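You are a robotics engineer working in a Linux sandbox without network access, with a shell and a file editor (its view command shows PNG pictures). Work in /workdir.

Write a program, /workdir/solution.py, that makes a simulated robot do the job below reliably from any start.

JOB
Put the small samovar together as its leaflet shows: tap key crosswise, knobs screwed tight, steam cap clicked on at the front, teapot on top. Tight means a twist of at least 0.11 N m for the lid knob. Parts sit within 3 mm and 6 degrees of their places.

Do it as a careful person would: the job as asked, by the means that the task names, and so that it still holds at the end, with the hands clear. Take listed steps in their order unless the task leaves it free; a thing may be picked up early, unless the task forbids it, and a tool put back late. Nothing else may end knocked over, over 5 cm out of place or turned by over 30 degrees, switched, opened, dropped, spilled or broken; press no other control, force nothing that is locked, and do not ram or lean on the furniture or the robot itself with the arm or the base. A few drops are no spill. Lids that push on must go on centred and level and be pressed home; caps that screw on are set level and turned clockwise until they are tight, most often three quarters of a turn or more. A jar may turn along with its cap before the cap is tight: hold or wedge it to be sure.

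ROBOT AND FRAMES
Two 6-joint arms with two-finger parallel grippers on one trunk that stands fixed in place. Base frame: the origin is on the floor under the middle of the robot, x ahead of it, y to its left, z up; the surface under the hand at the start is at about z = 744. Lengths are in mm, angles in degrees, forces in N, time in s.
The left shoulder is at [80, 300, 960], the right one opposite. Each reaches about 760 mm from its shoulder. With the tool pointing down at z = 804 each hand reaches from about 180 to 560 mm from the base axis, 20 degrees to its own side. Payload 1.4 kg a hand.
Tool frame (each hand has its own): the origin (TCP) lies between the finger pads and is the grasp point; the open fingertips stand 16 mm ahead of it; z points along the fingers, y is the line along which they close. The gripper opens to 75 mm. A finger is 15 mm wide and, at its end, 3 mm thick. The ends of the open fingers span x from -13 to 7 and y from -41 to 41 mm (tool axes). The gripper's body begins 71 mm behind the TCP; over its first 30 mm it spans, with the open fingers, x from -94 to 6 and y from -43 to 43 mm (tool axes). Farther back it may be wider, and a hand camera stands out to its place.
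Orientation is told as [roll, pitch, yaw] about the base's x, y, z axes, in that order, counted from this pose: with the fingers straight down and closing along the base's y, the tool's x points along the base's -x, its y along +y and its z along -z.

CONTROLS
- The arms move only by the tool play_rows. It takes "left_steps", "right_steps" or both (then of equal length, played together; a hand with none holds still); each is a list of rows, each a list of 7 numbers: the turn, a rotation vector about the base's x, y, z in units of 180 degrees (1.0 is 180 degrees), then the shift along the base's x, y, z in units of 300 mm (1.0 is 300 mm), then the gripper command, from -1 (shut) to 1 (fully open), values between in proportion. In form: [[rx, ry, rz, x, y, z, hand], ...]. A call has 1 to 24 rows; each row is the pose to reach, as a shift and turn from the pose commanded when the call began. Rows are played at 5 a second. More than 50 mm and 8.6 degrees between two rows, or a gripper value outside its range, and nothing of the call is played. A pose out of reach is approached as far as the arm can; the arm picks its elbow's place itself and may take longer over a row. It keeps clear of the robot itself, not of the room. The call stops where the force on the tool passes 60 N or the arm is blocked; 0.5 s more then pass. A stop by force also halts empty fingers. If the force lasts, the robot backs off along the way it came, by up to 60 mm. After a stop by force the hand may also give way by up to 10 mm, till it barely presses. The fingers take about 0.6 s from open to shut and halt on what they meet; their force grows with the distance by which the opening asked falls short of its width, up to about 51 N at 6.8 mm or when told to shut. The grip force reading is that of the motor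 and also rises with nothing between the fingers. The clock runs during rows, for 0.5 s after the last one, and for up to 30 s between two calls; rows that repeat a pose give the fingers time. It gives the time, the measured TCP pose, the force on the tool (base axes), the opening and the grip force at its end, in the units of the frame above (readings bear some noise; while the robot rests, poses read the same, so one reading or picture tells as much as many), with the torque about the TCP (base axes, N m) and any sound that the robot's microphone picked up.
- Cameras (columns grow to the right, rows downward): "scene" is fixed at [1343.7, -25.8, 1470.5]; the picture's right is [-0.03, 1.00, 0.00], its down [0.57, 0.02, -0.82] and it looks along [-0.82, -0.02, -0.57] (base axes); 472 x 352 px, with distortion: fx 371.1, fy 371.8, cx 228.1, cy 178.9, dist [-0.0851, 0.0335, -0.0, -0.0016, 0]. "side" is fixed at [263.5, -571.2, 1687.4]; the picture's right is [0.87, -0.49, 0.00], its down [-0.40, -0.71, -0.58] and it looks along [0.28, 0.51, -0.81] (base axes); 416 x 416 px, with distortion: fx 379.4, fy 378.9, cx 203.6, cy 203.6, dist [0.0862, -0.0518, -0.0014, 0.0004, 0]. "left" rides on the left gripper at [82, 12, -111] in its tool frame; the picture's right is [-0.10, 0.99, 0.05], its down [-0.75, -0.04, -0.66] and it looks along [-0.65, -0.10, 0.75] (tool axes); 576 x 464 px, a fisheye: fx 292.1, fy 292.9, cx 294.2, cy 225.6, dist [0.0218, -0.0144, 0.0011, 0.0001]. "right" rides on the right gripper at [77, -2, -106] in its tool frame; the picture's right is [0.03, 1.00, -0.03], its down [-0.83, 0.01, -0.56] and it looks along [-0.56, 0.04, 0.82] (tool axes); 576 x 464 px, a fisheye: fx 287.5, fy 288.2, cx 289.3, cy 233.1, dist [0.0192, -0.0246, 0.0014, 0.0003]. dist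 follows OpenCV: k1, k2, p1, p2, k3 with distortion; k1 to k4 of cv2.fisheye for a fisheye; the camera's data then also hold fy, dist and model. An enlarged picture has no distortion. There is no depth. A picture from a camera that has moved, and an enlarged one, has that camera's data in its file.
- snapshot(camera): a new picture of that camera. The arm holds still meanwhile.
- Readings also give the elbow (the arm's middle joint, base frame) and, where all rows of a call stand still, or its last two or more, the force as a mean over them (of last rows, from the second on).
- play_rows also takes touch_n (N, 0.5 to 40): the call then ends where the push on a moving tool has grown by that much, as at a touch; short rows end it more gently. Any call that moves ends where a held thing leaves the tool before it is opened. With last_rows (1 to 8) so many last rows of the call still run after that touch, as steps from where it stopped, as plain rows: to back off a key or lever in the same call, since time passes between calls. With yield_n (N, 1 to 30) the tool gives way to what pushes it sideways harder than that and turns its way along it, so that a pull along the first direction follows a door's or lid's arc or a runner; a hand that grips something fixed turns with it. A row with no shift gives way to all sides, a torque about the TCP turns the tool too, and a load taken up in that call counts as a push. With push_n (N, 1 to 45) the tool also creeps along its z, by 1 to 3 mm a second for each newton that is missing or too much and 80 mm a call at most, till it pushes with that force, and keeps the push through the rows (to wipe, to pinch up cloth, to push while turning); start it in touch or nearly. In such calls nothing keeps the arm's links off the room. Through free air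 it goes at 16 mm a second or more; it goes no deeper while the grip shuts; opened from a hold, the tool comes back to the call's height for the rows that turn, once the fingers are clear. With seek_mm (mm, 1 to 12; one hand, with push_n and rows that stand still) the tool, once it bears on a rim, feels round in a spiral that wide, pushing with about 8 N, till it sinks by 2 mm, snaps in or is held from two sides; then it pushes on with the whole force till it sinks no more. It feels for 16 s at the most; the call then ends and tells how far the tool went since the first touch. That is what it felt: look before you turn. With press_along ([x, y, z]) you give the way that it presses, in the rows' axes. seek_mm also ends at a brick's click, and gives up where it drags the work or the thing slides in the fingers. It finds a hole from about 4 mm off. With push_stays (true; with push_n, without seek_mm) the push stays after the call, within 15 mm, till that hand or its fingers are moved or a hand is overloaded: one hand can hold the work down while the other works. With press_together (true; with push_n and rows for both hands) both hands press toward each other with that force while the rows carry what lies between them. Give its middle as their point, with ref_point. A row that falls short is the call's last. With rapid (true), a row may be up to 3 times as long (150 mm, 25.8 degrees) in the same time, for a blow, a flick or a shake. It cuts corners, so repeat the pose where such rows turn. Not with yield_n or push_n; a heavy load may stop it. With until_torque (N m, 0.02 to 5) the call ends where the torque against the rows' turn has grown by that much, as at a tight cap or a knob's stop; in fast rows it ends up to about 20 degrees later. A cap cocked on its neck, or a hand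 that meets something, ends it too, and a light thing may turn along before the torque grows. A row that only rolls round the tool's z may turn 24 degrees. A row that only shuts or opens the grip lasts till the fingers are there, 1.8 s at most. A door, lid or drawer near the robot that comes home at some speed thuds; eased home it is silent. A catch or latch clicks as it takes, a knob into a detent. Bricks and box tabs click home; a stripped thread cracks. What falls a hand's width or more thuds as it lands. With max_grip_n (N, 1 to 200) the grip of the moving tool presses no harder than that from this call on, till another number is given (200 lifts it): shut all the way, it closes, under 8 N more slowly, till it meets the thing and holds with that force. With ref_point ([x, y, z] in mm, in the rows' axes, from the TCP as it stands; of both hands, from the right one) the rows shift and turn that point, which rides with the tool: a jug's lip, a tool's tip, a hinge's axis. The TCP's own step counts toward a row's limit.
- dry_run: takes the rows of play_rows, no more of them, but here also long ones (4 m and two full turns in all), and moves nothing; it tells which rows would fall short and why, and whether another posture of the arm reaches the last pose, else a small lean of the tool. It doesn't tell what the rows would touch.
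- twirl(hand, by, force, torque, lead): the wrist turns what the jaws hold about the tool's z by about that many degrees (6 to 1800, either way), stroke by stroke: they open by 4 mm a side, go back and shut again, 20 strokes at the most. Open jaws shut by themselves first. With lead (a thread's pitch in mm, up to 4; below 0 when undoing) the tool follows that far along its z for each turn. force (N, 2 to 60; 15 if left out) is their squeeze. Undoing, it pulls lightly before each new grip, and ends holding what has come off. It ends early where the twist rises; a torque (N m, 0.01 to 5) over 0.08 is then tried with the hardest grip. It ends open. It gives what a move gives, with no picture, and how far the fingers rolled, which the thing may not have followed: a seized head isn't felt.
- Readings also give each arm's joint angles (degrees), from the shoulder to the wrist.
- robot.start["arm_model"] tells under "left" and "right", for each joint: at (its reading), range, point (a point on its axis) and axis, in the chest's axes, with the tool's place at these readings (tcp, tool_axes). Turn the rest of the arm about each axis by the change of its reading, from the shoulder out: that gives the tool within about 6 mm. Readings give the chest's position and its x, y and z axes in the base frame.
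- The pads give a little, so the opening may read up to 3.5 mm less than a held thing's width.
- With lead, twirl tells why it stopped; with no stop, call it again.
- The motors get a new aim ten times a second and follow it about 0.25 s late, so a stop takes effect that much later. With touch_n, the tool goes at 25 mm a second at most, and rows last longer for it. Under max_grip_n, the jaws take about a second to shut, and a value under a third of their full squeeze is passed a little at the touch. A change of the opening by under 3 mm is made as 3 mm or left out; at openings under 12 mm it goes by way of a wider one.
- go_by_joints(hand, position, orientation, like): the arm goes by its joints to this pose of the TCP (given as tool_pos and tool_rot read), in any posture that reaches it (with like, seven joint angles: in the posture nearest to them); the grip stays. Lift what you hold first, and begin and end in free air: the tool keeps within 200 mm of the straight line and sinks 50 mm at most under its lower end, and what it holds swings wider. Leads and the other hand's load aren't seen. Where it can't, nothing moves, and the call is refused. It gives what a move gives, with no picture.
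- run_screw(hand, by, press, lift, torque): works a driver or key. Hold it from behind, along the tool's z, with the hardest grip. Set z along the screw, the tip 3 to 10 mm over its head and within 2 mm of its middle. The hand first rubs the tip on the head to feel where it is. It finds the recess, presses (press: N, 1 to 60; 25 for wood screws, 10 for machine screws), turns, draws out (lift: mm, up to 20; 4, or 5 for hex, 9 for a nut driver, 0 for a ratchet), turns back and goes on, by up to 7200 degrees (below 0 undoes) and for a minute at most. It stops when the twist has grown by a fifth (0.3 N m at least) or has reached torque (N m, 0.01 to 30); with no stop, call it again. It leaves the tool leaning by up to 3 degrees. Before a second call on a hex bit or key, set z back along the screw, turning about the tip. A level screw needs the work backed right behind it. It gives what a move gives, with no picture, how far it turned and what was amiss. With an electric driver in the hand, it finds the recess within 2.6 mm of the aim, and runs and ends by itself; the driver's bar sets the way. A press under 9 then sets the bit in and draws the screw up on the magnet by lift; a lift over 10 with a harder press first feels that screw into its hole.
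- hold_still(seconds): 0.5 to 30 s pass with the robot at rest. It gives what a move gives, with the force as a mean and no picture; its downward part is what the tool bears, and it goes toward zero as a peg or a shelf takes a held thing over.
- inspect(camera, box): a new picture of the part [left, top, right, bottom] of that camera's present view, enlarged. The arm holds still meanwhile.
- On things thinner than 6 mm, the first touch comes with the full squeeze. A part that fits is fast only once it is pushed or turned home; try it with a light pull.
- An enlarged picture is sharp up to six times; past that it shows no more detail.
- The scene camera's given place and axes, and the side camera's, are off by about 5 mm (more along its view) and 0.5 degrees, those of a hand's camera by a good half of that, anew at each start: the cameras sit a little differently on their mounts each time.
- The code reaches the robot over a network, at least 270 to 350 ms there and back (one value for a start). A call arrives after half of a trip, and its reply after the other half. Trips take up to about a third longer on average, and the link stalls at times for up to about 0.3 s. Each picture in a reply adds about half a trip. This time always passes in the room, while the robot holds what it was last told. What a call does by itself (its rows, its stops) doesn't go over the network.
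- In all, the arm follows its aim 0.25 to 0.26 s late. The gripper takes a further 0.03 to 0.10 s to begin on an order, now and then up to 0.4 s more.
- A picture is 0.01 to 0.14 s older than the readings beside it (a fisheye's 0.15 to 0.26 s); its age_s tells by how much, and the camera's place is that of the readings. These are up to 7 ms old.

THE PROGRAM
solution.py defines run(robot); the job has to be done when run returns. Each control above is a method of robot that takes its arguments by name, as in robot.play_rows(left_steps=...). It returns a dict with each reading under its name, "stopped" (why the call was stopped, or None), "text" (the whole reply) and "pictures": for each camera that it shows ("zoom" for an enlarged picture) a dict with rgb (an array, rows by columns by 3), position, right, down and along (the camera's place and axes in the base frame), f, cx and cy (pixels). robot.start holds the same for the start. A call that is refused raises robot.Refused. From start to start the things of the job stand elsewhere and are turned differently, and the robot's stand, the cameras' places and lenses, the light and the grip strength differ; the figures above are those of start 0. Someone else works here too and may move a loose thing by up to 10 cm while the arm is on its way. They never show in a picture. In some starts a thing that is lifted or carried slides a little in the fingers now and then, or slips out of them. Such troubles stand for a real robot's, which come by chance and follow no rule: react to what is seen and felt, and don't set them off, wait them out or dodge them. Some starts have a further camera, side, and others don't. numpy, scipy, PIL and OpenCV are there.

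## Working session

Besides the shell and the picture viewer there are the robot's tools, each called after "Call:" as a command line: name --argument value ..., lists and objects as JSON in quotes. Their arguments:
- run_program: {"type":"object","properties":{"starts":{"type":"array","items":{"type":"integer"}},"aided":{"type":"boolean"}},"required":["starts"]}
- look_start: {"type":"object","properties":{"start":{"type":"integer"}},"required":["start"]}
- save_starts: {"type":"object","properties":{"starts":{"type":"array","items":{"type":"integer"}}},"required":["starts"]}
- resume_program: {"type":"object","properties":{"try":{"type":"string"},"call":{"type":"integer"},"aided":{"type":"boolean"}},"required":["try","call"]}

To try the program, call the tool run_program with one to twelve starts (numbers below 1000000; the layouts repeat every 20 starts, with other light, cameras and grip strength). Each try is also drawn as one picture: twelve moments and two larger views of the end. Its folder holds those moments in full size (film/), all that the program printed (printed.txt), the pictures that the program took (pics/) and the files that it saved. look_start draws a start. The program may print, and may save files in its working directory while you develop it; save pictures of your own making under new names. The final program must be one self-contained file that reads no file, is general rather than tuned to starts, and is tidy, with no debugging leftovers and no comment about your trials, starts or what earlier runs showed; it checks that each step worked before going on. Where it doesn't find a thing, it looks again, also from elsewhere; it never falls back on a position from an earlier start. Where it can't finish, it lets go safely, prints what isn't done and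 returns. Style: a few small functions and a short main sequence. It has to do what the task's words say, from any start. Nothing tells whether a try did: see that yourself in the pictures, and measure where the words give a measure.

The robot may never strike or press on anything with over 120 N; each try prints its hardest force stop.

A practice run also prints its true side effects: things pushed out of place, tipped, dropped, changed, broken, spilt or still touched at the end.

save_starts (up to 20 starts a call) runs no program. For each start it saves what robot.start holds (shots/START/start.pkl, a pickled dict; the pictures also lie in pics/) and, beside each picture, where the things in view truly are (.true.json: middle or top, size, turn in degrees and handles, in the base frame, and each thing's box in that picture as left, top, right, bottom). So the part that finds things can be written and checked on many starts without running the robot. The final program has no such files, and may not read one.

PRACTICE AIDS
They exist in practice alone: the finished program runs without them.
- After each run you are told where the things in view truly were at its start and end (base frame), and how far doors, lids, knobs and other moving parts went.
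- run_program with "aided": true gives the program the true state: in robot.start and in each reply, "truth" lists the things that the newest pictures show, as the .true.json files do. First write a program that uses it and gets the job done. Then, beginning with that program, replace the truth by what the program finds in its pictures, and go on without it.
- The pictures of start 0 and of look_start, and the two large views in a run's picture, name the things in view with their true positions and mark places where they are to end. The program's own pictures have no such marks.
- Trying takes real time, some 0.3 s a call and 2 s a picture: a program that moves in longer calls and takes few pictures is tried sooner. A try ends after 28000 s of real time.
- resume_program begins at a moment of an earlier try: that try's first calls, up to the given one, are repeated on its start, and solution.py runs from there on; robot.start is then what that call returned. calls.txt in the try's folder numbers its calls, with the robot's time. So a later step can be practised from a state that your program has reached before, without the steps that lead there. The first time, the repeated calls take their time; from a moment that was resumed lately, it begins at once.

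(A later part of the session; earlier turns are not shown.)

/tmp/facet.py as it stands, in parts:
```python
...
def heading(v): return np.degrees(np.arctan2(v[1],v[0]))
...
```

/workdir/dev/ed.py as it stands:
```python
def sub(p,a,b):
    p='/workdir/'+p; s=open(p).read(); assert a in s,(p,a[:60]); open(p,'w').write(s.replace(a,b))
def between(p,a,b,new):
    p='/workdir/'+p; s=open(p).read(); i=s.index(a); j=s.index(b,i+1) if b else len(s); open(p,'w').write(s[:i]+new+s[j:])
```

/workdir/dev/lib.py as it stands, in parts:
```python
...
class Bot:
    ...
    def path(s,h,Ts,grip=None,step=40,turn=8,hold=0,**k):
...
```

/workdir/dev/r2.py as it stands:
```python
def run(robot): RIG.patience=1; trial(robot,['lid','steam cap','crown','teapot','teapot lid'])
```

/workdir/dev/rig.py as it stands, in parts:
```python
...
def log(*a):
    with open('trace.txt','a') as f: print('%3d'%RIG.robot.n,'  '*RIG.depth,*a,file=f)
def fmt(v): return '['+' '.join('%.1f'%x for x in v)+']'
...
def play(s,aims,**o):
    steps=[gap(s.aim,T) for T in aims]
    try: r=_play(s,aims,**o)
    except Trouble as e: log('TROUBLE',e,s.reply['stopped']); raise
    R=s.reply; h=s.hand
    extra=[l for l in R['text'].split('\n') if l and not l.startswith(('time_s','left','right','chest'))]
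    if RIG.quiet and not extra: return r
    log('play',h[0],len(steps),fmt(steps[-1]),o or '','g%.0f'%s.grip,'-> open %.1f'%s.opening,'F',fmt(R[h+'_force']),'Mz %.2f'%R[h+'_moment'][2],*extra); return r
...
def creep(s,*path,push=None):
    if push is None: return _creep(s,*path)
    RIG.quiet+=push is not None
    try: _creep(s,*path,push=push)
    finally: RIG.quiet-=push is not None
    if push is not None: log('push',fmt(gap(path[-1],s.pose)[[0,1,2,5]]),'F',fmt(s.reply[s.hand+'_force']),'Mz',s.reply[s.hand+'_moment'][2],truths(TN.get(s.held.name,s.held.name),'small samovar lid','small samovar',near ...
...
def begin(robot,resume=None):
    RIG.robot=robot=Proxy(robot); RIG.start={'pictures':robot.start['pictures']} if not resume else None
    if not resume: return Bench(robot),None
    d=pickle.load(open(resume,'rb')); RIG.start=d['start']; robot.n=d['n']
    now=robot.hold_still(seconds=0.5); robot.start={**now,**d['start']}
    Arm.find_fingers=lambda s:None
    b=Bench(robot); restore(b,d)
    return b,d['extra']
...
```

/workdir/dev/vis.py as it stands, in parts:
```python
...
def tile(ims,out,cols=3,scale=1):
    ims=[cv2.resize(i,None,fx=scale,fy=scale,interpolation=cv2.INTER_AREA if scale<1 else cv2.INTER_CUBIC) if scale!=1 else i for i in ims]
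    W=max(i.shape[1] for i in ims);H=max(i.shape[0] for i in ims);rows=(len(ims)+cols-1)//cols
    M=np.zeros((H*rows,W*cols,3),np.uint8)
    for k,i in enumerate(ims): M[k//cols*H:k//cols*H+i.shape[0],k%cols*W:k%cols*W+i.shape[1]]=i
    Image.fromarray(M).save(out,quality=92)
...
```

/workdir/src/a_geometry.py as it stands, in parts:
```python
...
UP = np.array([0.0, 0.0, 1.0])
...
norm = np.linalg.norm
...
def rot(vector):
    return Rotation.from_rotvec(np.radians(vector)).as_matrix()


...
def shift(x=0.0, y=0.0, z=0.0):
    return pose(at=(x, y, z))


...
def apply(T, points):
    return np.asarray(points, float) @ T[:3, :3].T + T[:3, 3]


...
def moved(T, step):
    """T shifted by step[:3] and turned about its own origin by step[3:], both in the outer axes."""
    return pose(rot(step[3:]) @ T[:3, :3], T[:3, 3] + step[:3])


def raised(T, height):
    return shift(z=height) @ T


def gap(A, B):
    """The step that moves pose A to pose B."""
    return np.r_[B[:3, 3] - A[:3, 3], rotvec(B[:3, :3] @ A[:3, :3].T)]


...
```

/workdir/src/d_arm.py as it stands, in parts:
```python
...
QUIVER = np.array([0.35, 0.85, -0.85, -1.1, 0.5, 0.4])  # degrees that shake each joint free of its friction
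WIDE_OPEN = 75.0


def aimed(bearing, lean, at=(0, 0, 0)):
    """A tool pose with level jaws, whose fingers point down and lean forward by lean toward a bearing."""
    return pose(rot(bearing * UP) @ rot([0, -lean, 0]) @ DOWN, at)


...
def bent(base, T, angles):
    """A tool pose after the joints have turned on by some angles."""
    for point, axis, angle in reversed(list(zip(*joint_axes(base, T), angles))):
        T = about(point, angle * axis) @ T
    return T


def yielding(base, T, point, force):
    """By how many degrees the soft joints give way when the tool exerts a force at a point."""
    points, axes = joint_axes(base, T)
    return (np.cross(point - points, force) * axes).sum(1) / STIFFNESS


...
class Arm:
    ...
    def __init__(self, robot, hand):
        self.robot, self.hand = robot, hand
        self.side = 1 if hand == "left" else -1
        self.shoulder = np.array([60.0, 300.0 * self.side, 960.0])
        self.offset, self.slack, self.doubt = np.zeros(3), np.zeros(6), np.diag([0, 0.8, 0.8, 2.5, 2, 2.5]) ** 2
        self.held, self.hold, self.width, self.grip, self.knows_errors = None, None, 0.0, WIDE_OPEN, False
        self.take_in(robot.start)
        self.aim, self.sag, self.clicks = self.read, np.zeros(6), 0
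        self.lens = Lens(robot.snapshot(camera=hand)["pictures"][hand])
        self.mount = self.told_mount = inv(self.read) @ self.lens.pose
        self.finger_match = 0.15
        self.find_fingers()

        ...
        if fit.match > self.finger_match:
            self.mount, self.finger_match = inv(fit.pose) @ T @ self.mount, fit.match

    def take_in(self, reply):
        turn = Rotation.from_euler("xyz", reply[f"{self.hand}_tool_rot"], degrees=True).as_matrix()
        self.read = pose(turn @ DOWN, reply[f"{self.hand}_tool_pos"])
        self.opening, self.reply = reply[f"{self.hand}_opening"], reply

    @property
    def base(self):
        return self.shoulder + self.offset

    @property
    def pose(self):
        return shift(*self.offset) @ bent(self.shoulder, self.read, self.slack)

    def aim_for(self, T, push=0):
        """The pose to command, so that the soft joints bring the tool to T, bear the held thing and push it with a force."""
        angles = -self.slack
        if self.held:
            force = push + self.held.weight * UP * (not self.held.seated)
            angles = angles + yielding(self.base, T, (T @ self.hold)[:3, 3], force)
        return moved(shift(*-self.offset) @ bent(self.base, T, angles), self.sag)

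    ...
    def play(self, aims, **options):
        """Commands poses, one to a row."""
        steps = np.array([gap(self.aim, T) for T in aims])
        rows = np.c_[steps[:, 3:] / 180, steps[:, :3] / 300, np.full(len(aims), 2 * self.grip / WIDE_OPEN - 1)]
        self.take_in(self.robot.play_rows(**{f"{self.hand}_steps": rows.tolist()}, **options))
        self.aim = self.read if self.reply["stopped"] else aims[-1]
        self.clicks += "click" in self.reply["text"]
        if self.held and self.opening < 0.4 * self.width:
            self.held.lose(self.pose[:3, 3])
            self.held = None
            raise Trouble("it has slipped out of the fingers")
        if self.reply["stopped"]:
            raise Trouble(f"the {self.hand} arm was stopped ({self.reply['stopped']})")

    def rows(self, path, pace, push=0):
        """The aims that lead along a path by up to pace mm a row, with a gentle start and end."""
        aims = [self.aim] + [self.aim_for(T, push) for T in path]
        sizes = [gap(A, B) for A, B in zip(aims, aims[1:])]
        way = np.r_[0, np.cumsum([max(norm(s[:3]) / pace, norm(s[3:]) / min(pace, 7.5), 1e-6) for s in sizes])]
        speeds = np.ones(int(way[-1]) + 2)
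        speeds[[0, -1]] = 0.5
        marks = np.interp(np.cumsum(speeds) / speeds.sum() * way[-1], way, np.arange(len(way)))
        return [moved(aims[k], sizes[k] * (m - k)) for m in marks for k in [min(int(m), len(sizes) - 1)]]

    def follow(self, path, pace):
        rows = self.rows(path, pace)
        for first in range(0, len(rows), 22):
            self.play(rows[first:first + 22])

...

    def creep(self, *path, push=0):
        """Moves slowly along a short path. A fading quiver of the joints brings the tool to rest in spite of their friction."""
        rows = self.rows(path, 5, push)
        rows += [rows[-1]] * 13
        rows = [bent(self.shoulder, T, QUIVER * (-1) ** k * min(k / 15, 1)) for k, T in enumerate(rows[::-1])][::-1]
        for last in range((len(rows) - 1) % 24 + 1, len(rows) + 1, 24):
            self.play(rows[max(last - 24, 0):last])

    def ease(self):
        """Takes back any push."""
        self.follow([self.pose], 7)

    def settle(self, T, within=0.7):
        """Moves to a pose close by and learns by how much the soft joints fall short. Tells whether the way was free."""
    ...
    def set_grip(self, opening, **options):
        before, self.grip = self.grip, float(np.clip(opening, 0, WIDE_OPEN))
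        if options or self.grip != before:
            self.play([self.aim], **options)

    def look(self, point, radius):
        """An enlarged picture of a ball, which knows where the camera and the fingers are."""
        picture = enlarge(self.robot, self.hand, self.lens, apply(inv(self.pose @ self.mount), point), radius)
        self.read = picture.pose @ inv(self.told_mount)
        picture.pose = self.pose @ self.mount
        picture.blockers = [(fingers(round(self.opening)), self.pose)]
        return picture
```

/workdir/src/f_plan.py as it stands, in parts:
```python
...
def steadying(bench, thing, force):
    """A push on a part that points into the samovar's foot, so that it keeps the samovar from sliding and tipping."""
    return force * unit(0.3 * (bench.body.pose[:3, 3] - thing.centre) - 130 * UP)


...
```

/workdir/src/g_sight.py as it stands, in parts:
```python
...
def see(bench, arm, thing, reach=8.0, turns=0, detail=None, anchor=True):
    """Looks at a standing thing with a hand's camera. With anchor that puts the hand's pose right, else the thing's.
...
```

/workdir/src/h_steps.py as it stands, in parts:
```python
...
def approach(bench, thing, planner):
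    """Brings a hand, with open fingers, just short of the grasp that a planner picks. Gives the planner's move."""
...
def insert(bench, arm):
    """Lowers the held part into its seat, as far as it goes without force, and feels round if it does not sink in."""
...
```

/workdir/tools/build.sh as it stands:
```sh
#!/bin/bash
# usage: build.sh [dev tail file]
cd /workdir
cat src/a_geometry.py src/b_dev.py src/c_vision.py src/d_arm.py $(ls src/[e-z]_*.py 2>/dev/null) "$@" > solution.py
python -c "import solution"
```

View /tmp/o.jpg

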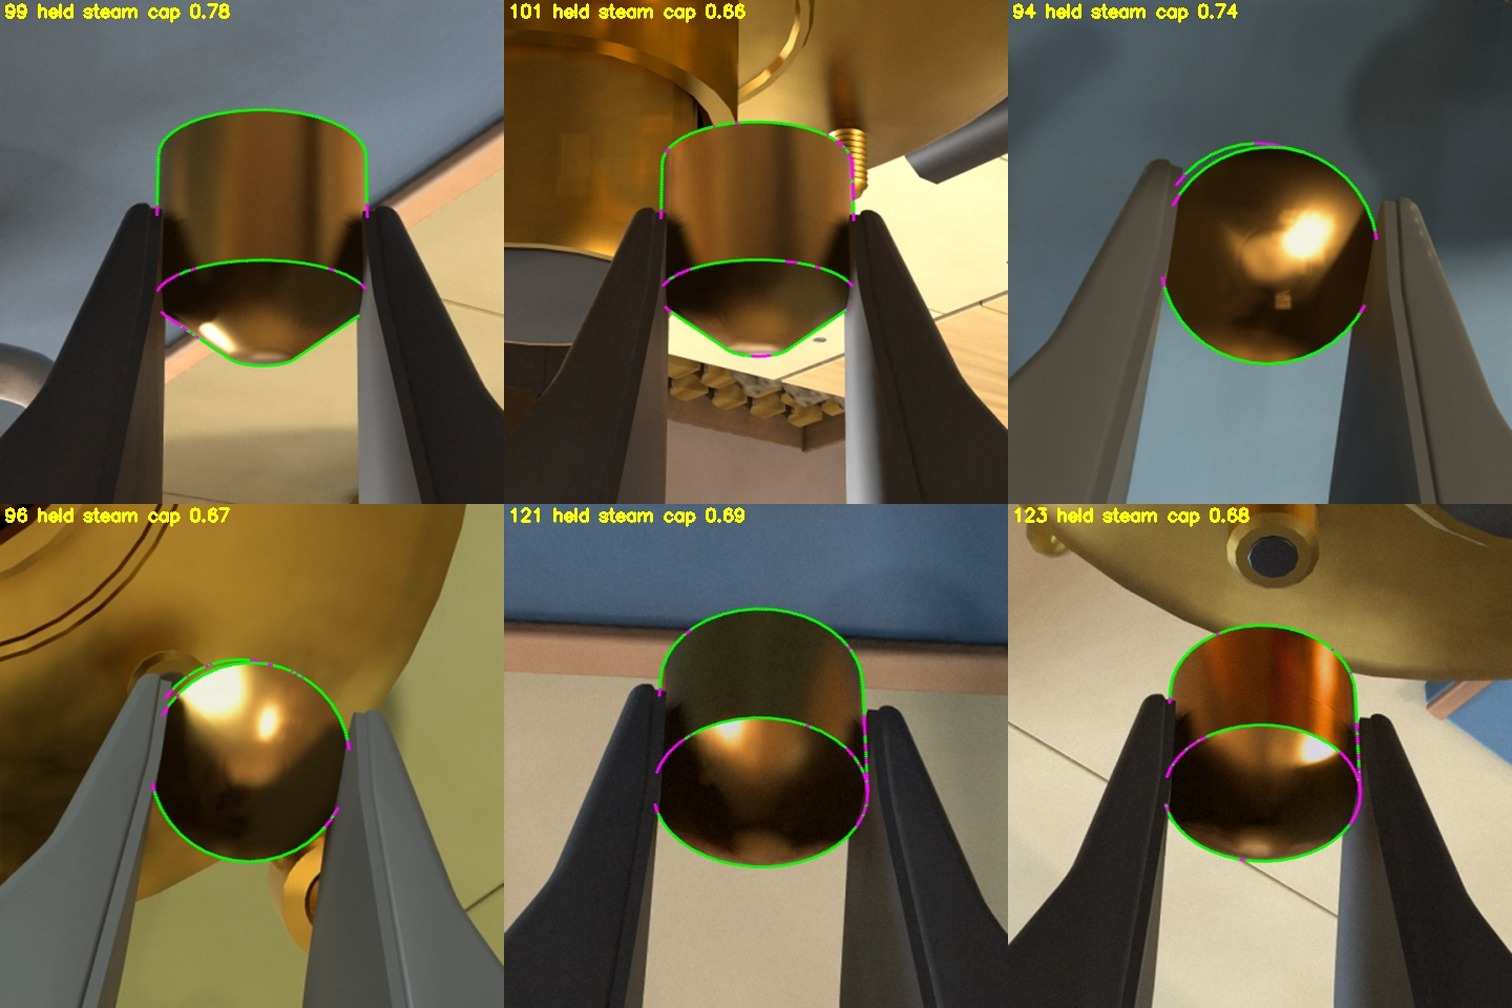

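```bash
cd /workdir && python - <<'E'
import sys; sys.path.insert(0,'dev')
from ed import *
between('src/d_arm.py','    def aim_for','    @property\n    def twist','''    def aim_for(self, T, push):
        """The pose to command, so that the soft joints bring the tool to T, bear the held thing and push with a force."""
        point, force = apply(T, FINGERTIP), push
        if self.held:
            point, force = (T @ self.hold)[:3, 3], push + self.held.weight * UP * (not self.held.seated)
        return moved(shift(*-self.offset) @ bent(self.base, T, yielding(self.base, T, point, force) - self.slack), self.sag)

''')
sub('src/d_arm.py','''    def rows(self, path, pace, push=0):
        """The aims that lead along a path by up to pace mm a row, with a gentle start and end."""
        aims = [self.aim] + [self.aim_for(T, push) for T in path]
''','''    def rows(self, path, pace, push=np.zeros(3)):
        """The aims that take up a push and lead along a path by up to pace mm a row, with a gentle start and end."""
        ramp, self.push = np.linspace(self.push, push, int(norm(push - self.push) / 2) + 1)[1:], push
        aims = [self.aim] + [self.aim_for(path[0], force) for force in ramp] + [self.aim_for(T, push) for T in path]
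''')
sub('src/d_arm.py','def creep(self, *path, push=0):','def creep(self, *path, push=np.zeros(3)):')
sub('src/d_arm.py','self.aim, self.sag, self.clicks = self.read, np.zeros(6), 0','self.aim, self.sag, self.push, self.heard = self.read, np.zeros(6), np.zeros(3), ""')
sub('src/d_arm.py','''        self.clicks += "click" in self.reply["text"]
''','''        self.heard += "".join(line for line in self.reply["text"].splitlines() if line.startswith("heard"))
''')
sub('src/d_arm.py','''        self.aim = self.read if self.reply["stopped"] else aims[-1]
''','''        self.aim, self.push = (self.read, np.zeros(3)) if self.reply["stopped"] else (aims[-1], self.push)
''')
sub('src/d_arm.py','WIDE_OPEN = 75.0','WIDE_OPEN = 75.0\nFINGERTIP = np.array([3.5, 0, 15.5])  # the corner that is lowest when the fingers lean forward')
open('dev/r2.py','w').write('''def run(robot):
    b,_=begin(robot,'/workdir/runs/023_start4/cp_112.pkl'); cap=b.cap
    m=approach(b,cap,plan_press); a=m.arm; top=apply(cap.pose,18.75*UP); bearing=heading((cap.pose@m.grasp)[:,1])-90
    R=rot(bearing*UP); T0=aimed(bearing,25,top)@shift(*-FINGERTIP)
    a.settle(raised(T0,8)); see(b,a,cap); a.set_grip(0,max_grip_n=20); a.settle(raised(T0,5))
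    for x,y in [(x,0) for x in (0,-2,-4,-6,-8,2,4,6,8)]+[(0,4),(0,7),(0,-4),(0,-7)]:
        T=shift(*(R@[x,y,0]))@T0
        a.settle(raised(T,4),.5); a.creep(T,push=-4*UP); log('PROBE',x,y,fmt(R.T@gap(T0,a.pose)[:3]),a.opening); a.follow([raised(T,5)],7)
    a.settle(raised(T0,4),.5)
    for f in range(8,46,6):
        a.creep(T0,push=steadying(b,cap,f))
    a.follow([raised(T0,5)],7); a.creep(raised(T0,30))
''')
E
tools/build.sh dev/rig.py dev/r2.py
```

```text
(no output)
```

Call:
resume_program --try "023_start4" --call 112 --aided true

```text
start 4: the program crashed; ended at 337 s after 24 calls; force stops 0; side effects: sv vent is still touched; picture: runs/024_start4/film.png
truly, at the start (base frame, mm): small samovar middle [412.0, -231.0, 832.0], turned -101.0 degrees; tap key middle [315.0, 17.0, 772.0], turned -110.0 degrees; small samovar lid middle [461.0, 8.0, 758.0], turned -74.0 degrees; samovar crown middle [395.0, -425.0, 761.0], turned -163.0 degrees; spotted teapot middle [237.0, -468.0, 772.0], turned -39.0 degrees; spotted teapot lid middle [337.0, -542.0, 757.0], turned -96.0 degrees; lid knob middle [341.0, 126.0, 753.0], turned -49.0 degrees; lid knob middle [308.0, 65.0, 753.0], turned 78.0 degrees; steam cap middle [193.0, -379.0, 751.0], turned -151.0 degrees; teapot board middle [272.0, -463.0, 739.0], turned -108.0 degrees; samovar lid board middle [412.0, 47.0, 748.0], turned -106.0 degrees
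truly, at the end (base frame, mm): small samovar middle [413.0, -230.0, 832.0], turned -101.0 degrees; tap key middle [315.0, 17.0, 772.0], turned -110.0 degrees; small samovar lid middle [446.0, -236.0, 894.0], turned -102.0 degrees; samovar crown middle [395.0, -425.0, 761.0], turned -163.0 degrees; spotted teapot middle [237.0, -468.0, 772.0], turned -39.0 degrees; spotted teapot lid middle [337.0, -542.0, 757.0], turned -96.0 degrees; lid knob middle [343.0, 128.0, 753.0], turned 42.0 degrees; lid knob middle [311.0, 65.0, 753.0], turned -11.0 degrees; steam cap middle [400.0, -227.0, 903.0], turned -19.0 degrees; teapot board middle [273.0, -463.0, 739.0], turned -108.0 degrees; samovar lid board middle [412.0, 47.0, 748.0], turned -106.0 degrees; samovar leaflet middle [652.0, -493.0, 866.0], turned -112.0 degrees
Traceback (most recent call last):
  File "solution.py", line 1830, in run
    a.settle(raised(T,4),.5); a.creep(T,push=-4*UP); log('PROBE',x,y,fmt(R.T@gap(T0,a.pose)[:3]),a.opening); a.follow([raised(T,5)],7)
                              ~~~~~~~^^^^^^^^^^^^^^
  File "solution.py", line 1760, in creep
    if push is not None: log('push',fmt(gap(path[-1],s.pose)[[0,1,2,5]]),'F',fmt(s.reply[s.hand+'_force']),'Mz',s.reply[s.hand+'_moment'][2],truths(TN.get(s.held.name,s.held.name),'small samovar lid','small samovar',near=s.pose[:3,3]))
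                                                                                                                                                           ^^^^^^^^^^^
AttributeError: 'NoneType' object has no attribute 'name'
```

```bash
cd /workdir; grep "PROBE\|heard" runs/024*/trace.txt | cut -c1-170; grep push runs/024*/trace.txt | tail -9 | cut -c1-170
```

```text
(no output)
```

```bash
cd /workdir && sed -i "s/truths(TN.get(s.held.name,s.held.name),'small samovar lid'/truths(TN.get(s.held.name,s.held.name) if s.held else 'steam cap','small samovar lid'/" dev/rig.py && tools/build.sh dev/rig.py dev/r2.py; cut -c1-150 runs/024*/trace.txt | tail -12
```

```text
118    see r lid 0.57/330 off [10.7 0.9 -3.4] slack [0.2 1.9 -0.2 0.5] err[4.5 -0.3 -3.5] yaw-2 tilt0/0
119    see r steam cap 0.76/519 off [10.8 0.7 -3.4] slack [0.2 1.9 -0.3 0.6] err[3.3 0.8 -1.9] yaw0 tilt0/0
119  MISFIT steam cap [-1.4 -0.5 3.7 0.0] true 399 -227 903 y-19 t0 / 446 -236 894 y-101 t0 / 413 -230 832 y-101 t0
120  play r 3 [6.9 -1.4 -44.9 -0.4 -0.1 -2.8]  g33 -> open 32.5 F [-0.3 0.9 1.5] Mz 0.02
121  settle r x1 left [-0.0 0.0 0.1 0.1 0.2 0.1] sag [-0.2 0.7 0.0] 
122  see r steam cap 0.75/600 off [11.3 -0.2 -3.0] slack [0.2 1.9 -0.4 0.6] err[3.3 0.8 -1.9] yaw0 tilt0/0
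123  play r 15 [-0.2 0.9 -2.4 0.1 0.0 -1.9]  g33 -> open 32.5 F [0.7 0.5 -1.2] Mz -0.01
126  settle r x3 left [0.6 0.0 0.3 0.1 -0.2 -0.1] sag [-0.4 0.2 -0.1] 
127  see r steam cap 0.74/600 off [11.7 -0.8 -2.7] slack [0.2 1.9 -0.4 0.6] err[3.3 0.8 -1.9] yaw0 tilt0/0
128  play r 1 [0.0 0.0 0.0 0.0 0.0 0.0] {'max_grip_n': 20} g0 -> open 0.0 F [0.8 0.0 0.6] Mz -0.01
130  settle r x2 left [-0.3 0.5 0.0 -0.1 0.1 0.1] sag [-0.4 -0.3 0.3] 
135  settle r x5 left [0.0 -0.3 0.2 -0.0 0.0 0.1] sag [0.3 0.8 0.6] 
```

Call:
resume_program --try "023_start4" --call 112 --aided true

```text
start 4: the program ran to its end; ended at 607 s after 98 calls; force stops 0; side effects: none; picture: runs/025_start4/film.png
truly, at the start (base frame, mm): small samovar middle [412.0, -231.0, 832.0], turned -101.0 degrees; tap key middle [315.0, 17.0, 772.0], turned -110.0 degrees; small samovar lid middle [461.0, 8.0, 758.0], turned -74.0 degrees; samovar crown middle [395.0, -425.0, 761.0], turned -163.0 degrees; spotted teapot middle [237.0, -468.0, 772.0], turned -39.0 degrees; spotted teapot lid middle [337.0, -542.0, 757.0], turned -96.0 degrees; lid knob middle [341.0, 126.0, 753.0], turned -49.0 degrees; lid knob middle [308.0, 65.0, 753.0], turned 78.0 degrees; steam cap middle [193.0, -379.0, 751.0], turned -151.0 degrees; teapot board middle [272.0, -463.0, 739.0], turned -108.0 degrees; samovar lid board middle [412.0, 47.0, 748.0], turned -106.0 degrees
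truly, at the end (base frame, mm): small samovar middle [413.0, -230.0, 832.0], turned -101.0 degrees; tap key middle [315.0, 17.0, 772.0], turned -110.0 degrees; small samovar lid middle [446.0, -237.0, 894.0], turned -102.0 degrees; samovar crown middle [395.0, -425.0, 761.0], turned -163.0 degrees; spotted teapot middle [237.0, -468.0, 772.0], turned -39.0 degrees; spotted teapot lid middle [337.0, -542.0, 757.0], turned -96.0 degrees; lid knob middle [343.0, 128.0, 753.0], turned 42.0 degrees; lid knob middle [311.0, 65.0, 753.0], turned -11.0 degrees; steam cap middle [399.0, -227.0, 903.0], turned 30.0 degrees; teapot board middle [273.0, -463.0, 739.0], turned -108.0 degrees; samovar lid board middle [412.0, 47.0, 748.0], turned -106.0 degrees; samovar leaflet middle [652.0, -493.0, 866.0], turned -112.0 degrees
```

```bash
cd /workdir; grep "PROBE\|heard" runs/025*/trace.txt | cut -c1-170; grep push runs/025*/trace.txt | tail -9 | cut -c1-170
```

```text
133  PROBE 0 0 [-7.1 -3.6 -4.8] 0.0
138  PROBE -2 0 [-14.2 -4.0 -8.8] 0.0
141  PROBE -4 0 [-15.9 -4.5 -9.8] 0.0
148  PROBE -6 0 [-17.4 -3.3 -10.0] 0.0
153  PROBE -8 0 [-18.2 -5.0 -10.1] 0.0
157  PROBE 2 0 [1.0 -0.1 -1.2] 0.0
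164  PROBE 4 0 [3.5 -0.3 -0.8] 0.0
171  PROBE 6 0 [2.6 -0.1 -1.0] 0.0
175  PROBE 8 0 [7.4 -1.9 -4.5] 0.0
178  PROBE 0 4 [-5.1 4.5 -4.7] 0.0
185  PROBE 0 7 [-9.4 5.4 -7.1] 0.0
188  PROBE 0 -4 [-11.1 -7.8 -8.8] 0.0
195  PROBE 0 -7 [-10.3 -10.9 -9.7] 0.0
188  push [-11.4 -2.6 -8.8 -0.0] F [1.1 0.3 0.7] Mz 0.0 399 -226 903 y3 t0 | 446 -237 894 y-102 t0 | 413 -230 832 y-101 t0
195  push [-10.7 -2.8 -9.7 -0.3] F [-0.7 -0.8 1.3] Mz 0.0 399 -226 903 y8 t0 | 446 -236 894 y-102 t0 | 413 -230 832 y-101 t0
202  push [-8.8 -2.7 -6.2 -0.1] F [-1.2 -1.0 5.7] Mz 0.06 400 -227 903 y10 t0 | 446 -237 894 y-102 t0 | 413 -230 832 y-101 t0
203  push [-32.0 -7.8 -31.8 -0.1] F [0.1 0.0 -0.3] Mz -0.02 399 -227 903 y3 t0 | 446 -236 894 y-102 t0 | 413 -230 832 y-101 t0
204  push [-47.2 -11.5 -43.7 -0.0] F [-0.1 0.0 0.7] Mz 0.03 399 -227 903 y3 t0 | 446 -236 894 y-102 t0 | 413 -230 832 y-101 t0
205  push [-61.0 -14.9 -55.3 -0.2] F [-0.7 0.0 0.7] Mz 0.0 399 -227 903 y3 t0 | 446 -236 894 y-102 t0 | 413 -230 832 y-101 t0
206  push [-77.3 -18.7 -64.0 -0.3] F [0.1 -0.4 0.5] Mz -0.01 399 -227 903 y3 t0 | 446 -236 894 y-102 t0 | 413 -230 832 y-101 t0
207  push [-87.0 -21.0 -69.3 0.1] F [0.6 0.6 3.6] Mz 0.02 400 -227 903 y3 t0 | 446 -237 894 y-102 t0 | 413 -230 832 y-101 t0
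208  push [-88.9 -20.9 -69.6 -0.5] F [-0.1 0.4 7.4] Mz 0.02 400 -227 903 y2 t0 | 446 -237 894 y-102 t0 | 413 -230 832 y-101 t0
```

```bash
cd /workdir && cat > dev/r2.py <<'E'
def run(robot):
    b,_=begin(robot,'/workdir/runs/023_start4/cp_112.pkl'); cap=b.cap
    m=approach(b,cap,plan_press); a=m.arm; top=apply(cap.pose,18.75*UP); bearing=heading((cap.pose@m.grasp)[:,1])-90
    R=rot(bearing*UP); T0=aimed(bearing,25,top)@shift(*-FINGERTIP)
    a.settle(raised(T0,8)); see(b,a,cap)
    def show(*t): log('PROBE',*t,fmt(R.T@gap(T0,a.pose)[:3]),a.opening,fmt(R.T@a.reply['right_force']))
    def snap(n):
        p=a.look(top,22); cv2.imwrite('p_%s.jpg'%n,p.rgb[...,::-1])
    for g,xs in((0,(-4,0,3,6,9)),(11,(-3,2,7))):
        a.set_grip(g,max_grip_n=200)
        for x in xs:
            T=shift(*(R@[x,0,0]))@T0
            a.settle(raised(T,3),1); a.creep(raised(T,-2)); show(g,x,'half'); a.creep(raised(T,-7)); show(g,x); snap('%d_%d'%(g,x)); a.follow([raised(T,5)],7)
    T=shift(*(R@[2,0,0]))@T0
    a.settle(raised(T,3)); a.creep(raised(T,-6)); T=a.pose
    for f in range(4,30,4):
        a.play(a.rows([T],4,steadying(b,cap,f))); show('press',f)
        if norm(gap(T,a.pose)[:2])>10: break
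    snap('end')
    a.ease(); a.creep(raised(T0,30))
E
tools/build.sh dev/rig.py dev/r2.py
```

```text
(no output)
```

Call:
resume_program --try "023_start4" --call 112 --aided true

```text
start 4: the program ran to its end; ended at 467 s after 74 calls; force stops 0; side effects: none; picture: runs/026_start4/film.png
truly, at the start (base frame, mm): small samovar middle [412.0, -231.0, 832.0], turned -101.0 degrees; tap key middle [315.0, 17.0, 772.0], turned -110.0 degrees; small samovar lid middle [461.0, 8.0, 758.0], turned -74.0 degrees; samovar crown middle [395.0, -425.0, 761.0], turned -163.0 degrees; spotted teapot middle [237.0, -468.0, 772.0], turned -39.0 degrees; spotted teapot lid middle [337.0, -542.0, 757.0], turned -96.0 degrees; lid knob middle [341.0, 126.0, 753.0], turned -49.0 degrees; lid knob middle [308.0, 65.0, 753.0], turned 78.0 degrees; steam cap middle [193.0, -379.0, 751.0], turned -151.0 degrees; teapot board middle [272.0, -463.0, 739.0], turned -108.0 degrees; samovar lid board middle [412.0, 47.0, 748.0], turned -106.0 degrees
truly, at the end (base frame, mm): small samovar middle [413.0, -232.0, 832.0], turned -99.0 degrees; tap key middle [315.0, 17.0, 772.0], turned -110.0 degrees; small samovar lid middle [444.0, -237.0, 894.0], turned -104.0 degrees; samovar crown middle [395.0, -425.0, 761.0], turned -163.0 degrees; spotted teapot middle [237.0, -468.0, 772.0], turned -39.0 degrees; spotted teapot lid middle [337.0, -542.0, 757.0], turned -96.0 degrees; lid knob middle [343.0, 128.0, 753.0], turned 42.0 degrees; lid knob middle [311.0, 65.0, 753.0], turned -11.0 degrees; steam cap middle [397.0, -226.0, 903.0], turned 3.0 degrees; teapot board middle [273.0, -463.0, 739.0], turned -108.0 degrees; samovar lid board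 middle [412.0, 47.0, 748.0], turned -106.0 degrees; samovar leaflet middle [652.0, -493.0, 866.0], turned -112.0 degrees
```

```bash
cd /workdir; grep "PROBE\|heard" runs/026*/trace.txt | cut -c1-170; python - <<'E'
import sys,glob,cv2,os; sys.path.insert(0,'dev')
from vis import tile
ims=[]
for f in sorted(glob.glob('runs/026*/p_*.jpg'),key=os.path.getmtime):
    im=cv2.resize(cv2.imread(f),(400,400)); cv2.putText(im,f.split('/')[-1],(4,16),0,.6,(0,255,255),2); ims.append(im[...,::-1])
tile(ims,'/tmp/o.jpg',5,.75)
E
```

```text
130  PROBE 0 -4 half [-4.3 0.4 -1.7] 0.0 [2.3 -0.1 0.7]
131  PROBE 0 -4 [-7.8 -1.6 -4.7] 0.0 [0.8 0.5 2.8]
135  PROBE 0 0 half [-1.2 -0.7 -1.2] 0.0 [-0.9 -1.1 -0.1]
136  PROBE 0 0 [-2.7 -1.7 -2.7] 0.0 [-2.0 0.0 3.5]
141  PROBE 0 3 half [3.9 0.4 -0.4] 0.0 [0.2 0.0 0.0]
142  PROBE 0 3 [6.9 0.7 -3.6] 0.0 [4.0 0.7 -0.1]
146  PROBE 0 6 half [6.5 -0.2 -1.4] 0.0 [0.7 0.6 -0.7]
147  PROBE 0 6 [9.1 0.4 -5.3] 0.0 [-0.2 -0.1 0.9]
151  PROBE 0 9 half [9.3 -0.4 -3.0] 0.0 [-1.5 -0.9 0.0]
152  PROBE 0 9 [10.0 0.2 -6.5] 0.0 [1.2 -0.1 -1.3]
157  PROBE 11 -3 half [-3.9 0.0 -2.6] 10.9 [-0.3 -0.4 -0.4]
158  PROBE 11 -3 [-2.7 -0.2 -4.4] 10.9 [0.4 -0.1 1.0]
162  PROBE 11 2 half [1.8 0.2 -1.7] 10.9 [0.4 0.4 0.4]
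163  PROBE 11 2 [1.0 -0.2 -3.4] 11.2 [-1.7 -0.8 2.0]
171  PROBE 11 7 half [7.3 0.7 -1.8] 10.9 [-1.7 -1.6 0.1]
172  PROBE 11 7 [8.6 0.3 -6.9] 10.9 [1.1 0.1 -0.5]
177  PROBE press 4 [6.6 0.1 -5.6] 11.2 [-0.8 0.1 1.8]
178  PROBE press 8 [7.6 0.5 -8.3] 11.2 [0.1 0.2 3.5]
179  PROBE press 12 [7.5 0.8 -12.3] 11.2 [3.0 -0.2 2.6]
180  PROBE press 16 [8.5 -0.4 -16.9] 11.2 [2.5 -0.5 6.0]
181  PROBE press 20 [8.2 0.3 -17.9] 11.5 [6.9 1.5 11.0]
182  PROBE press 24 [7.8 -0.3 -18.5] 11.5 [1.8 0.7 13.5]
183  PROBE press 28 [7.5 -0.6 -19.0] 11.5 [0.6 1.5 15.7]
```

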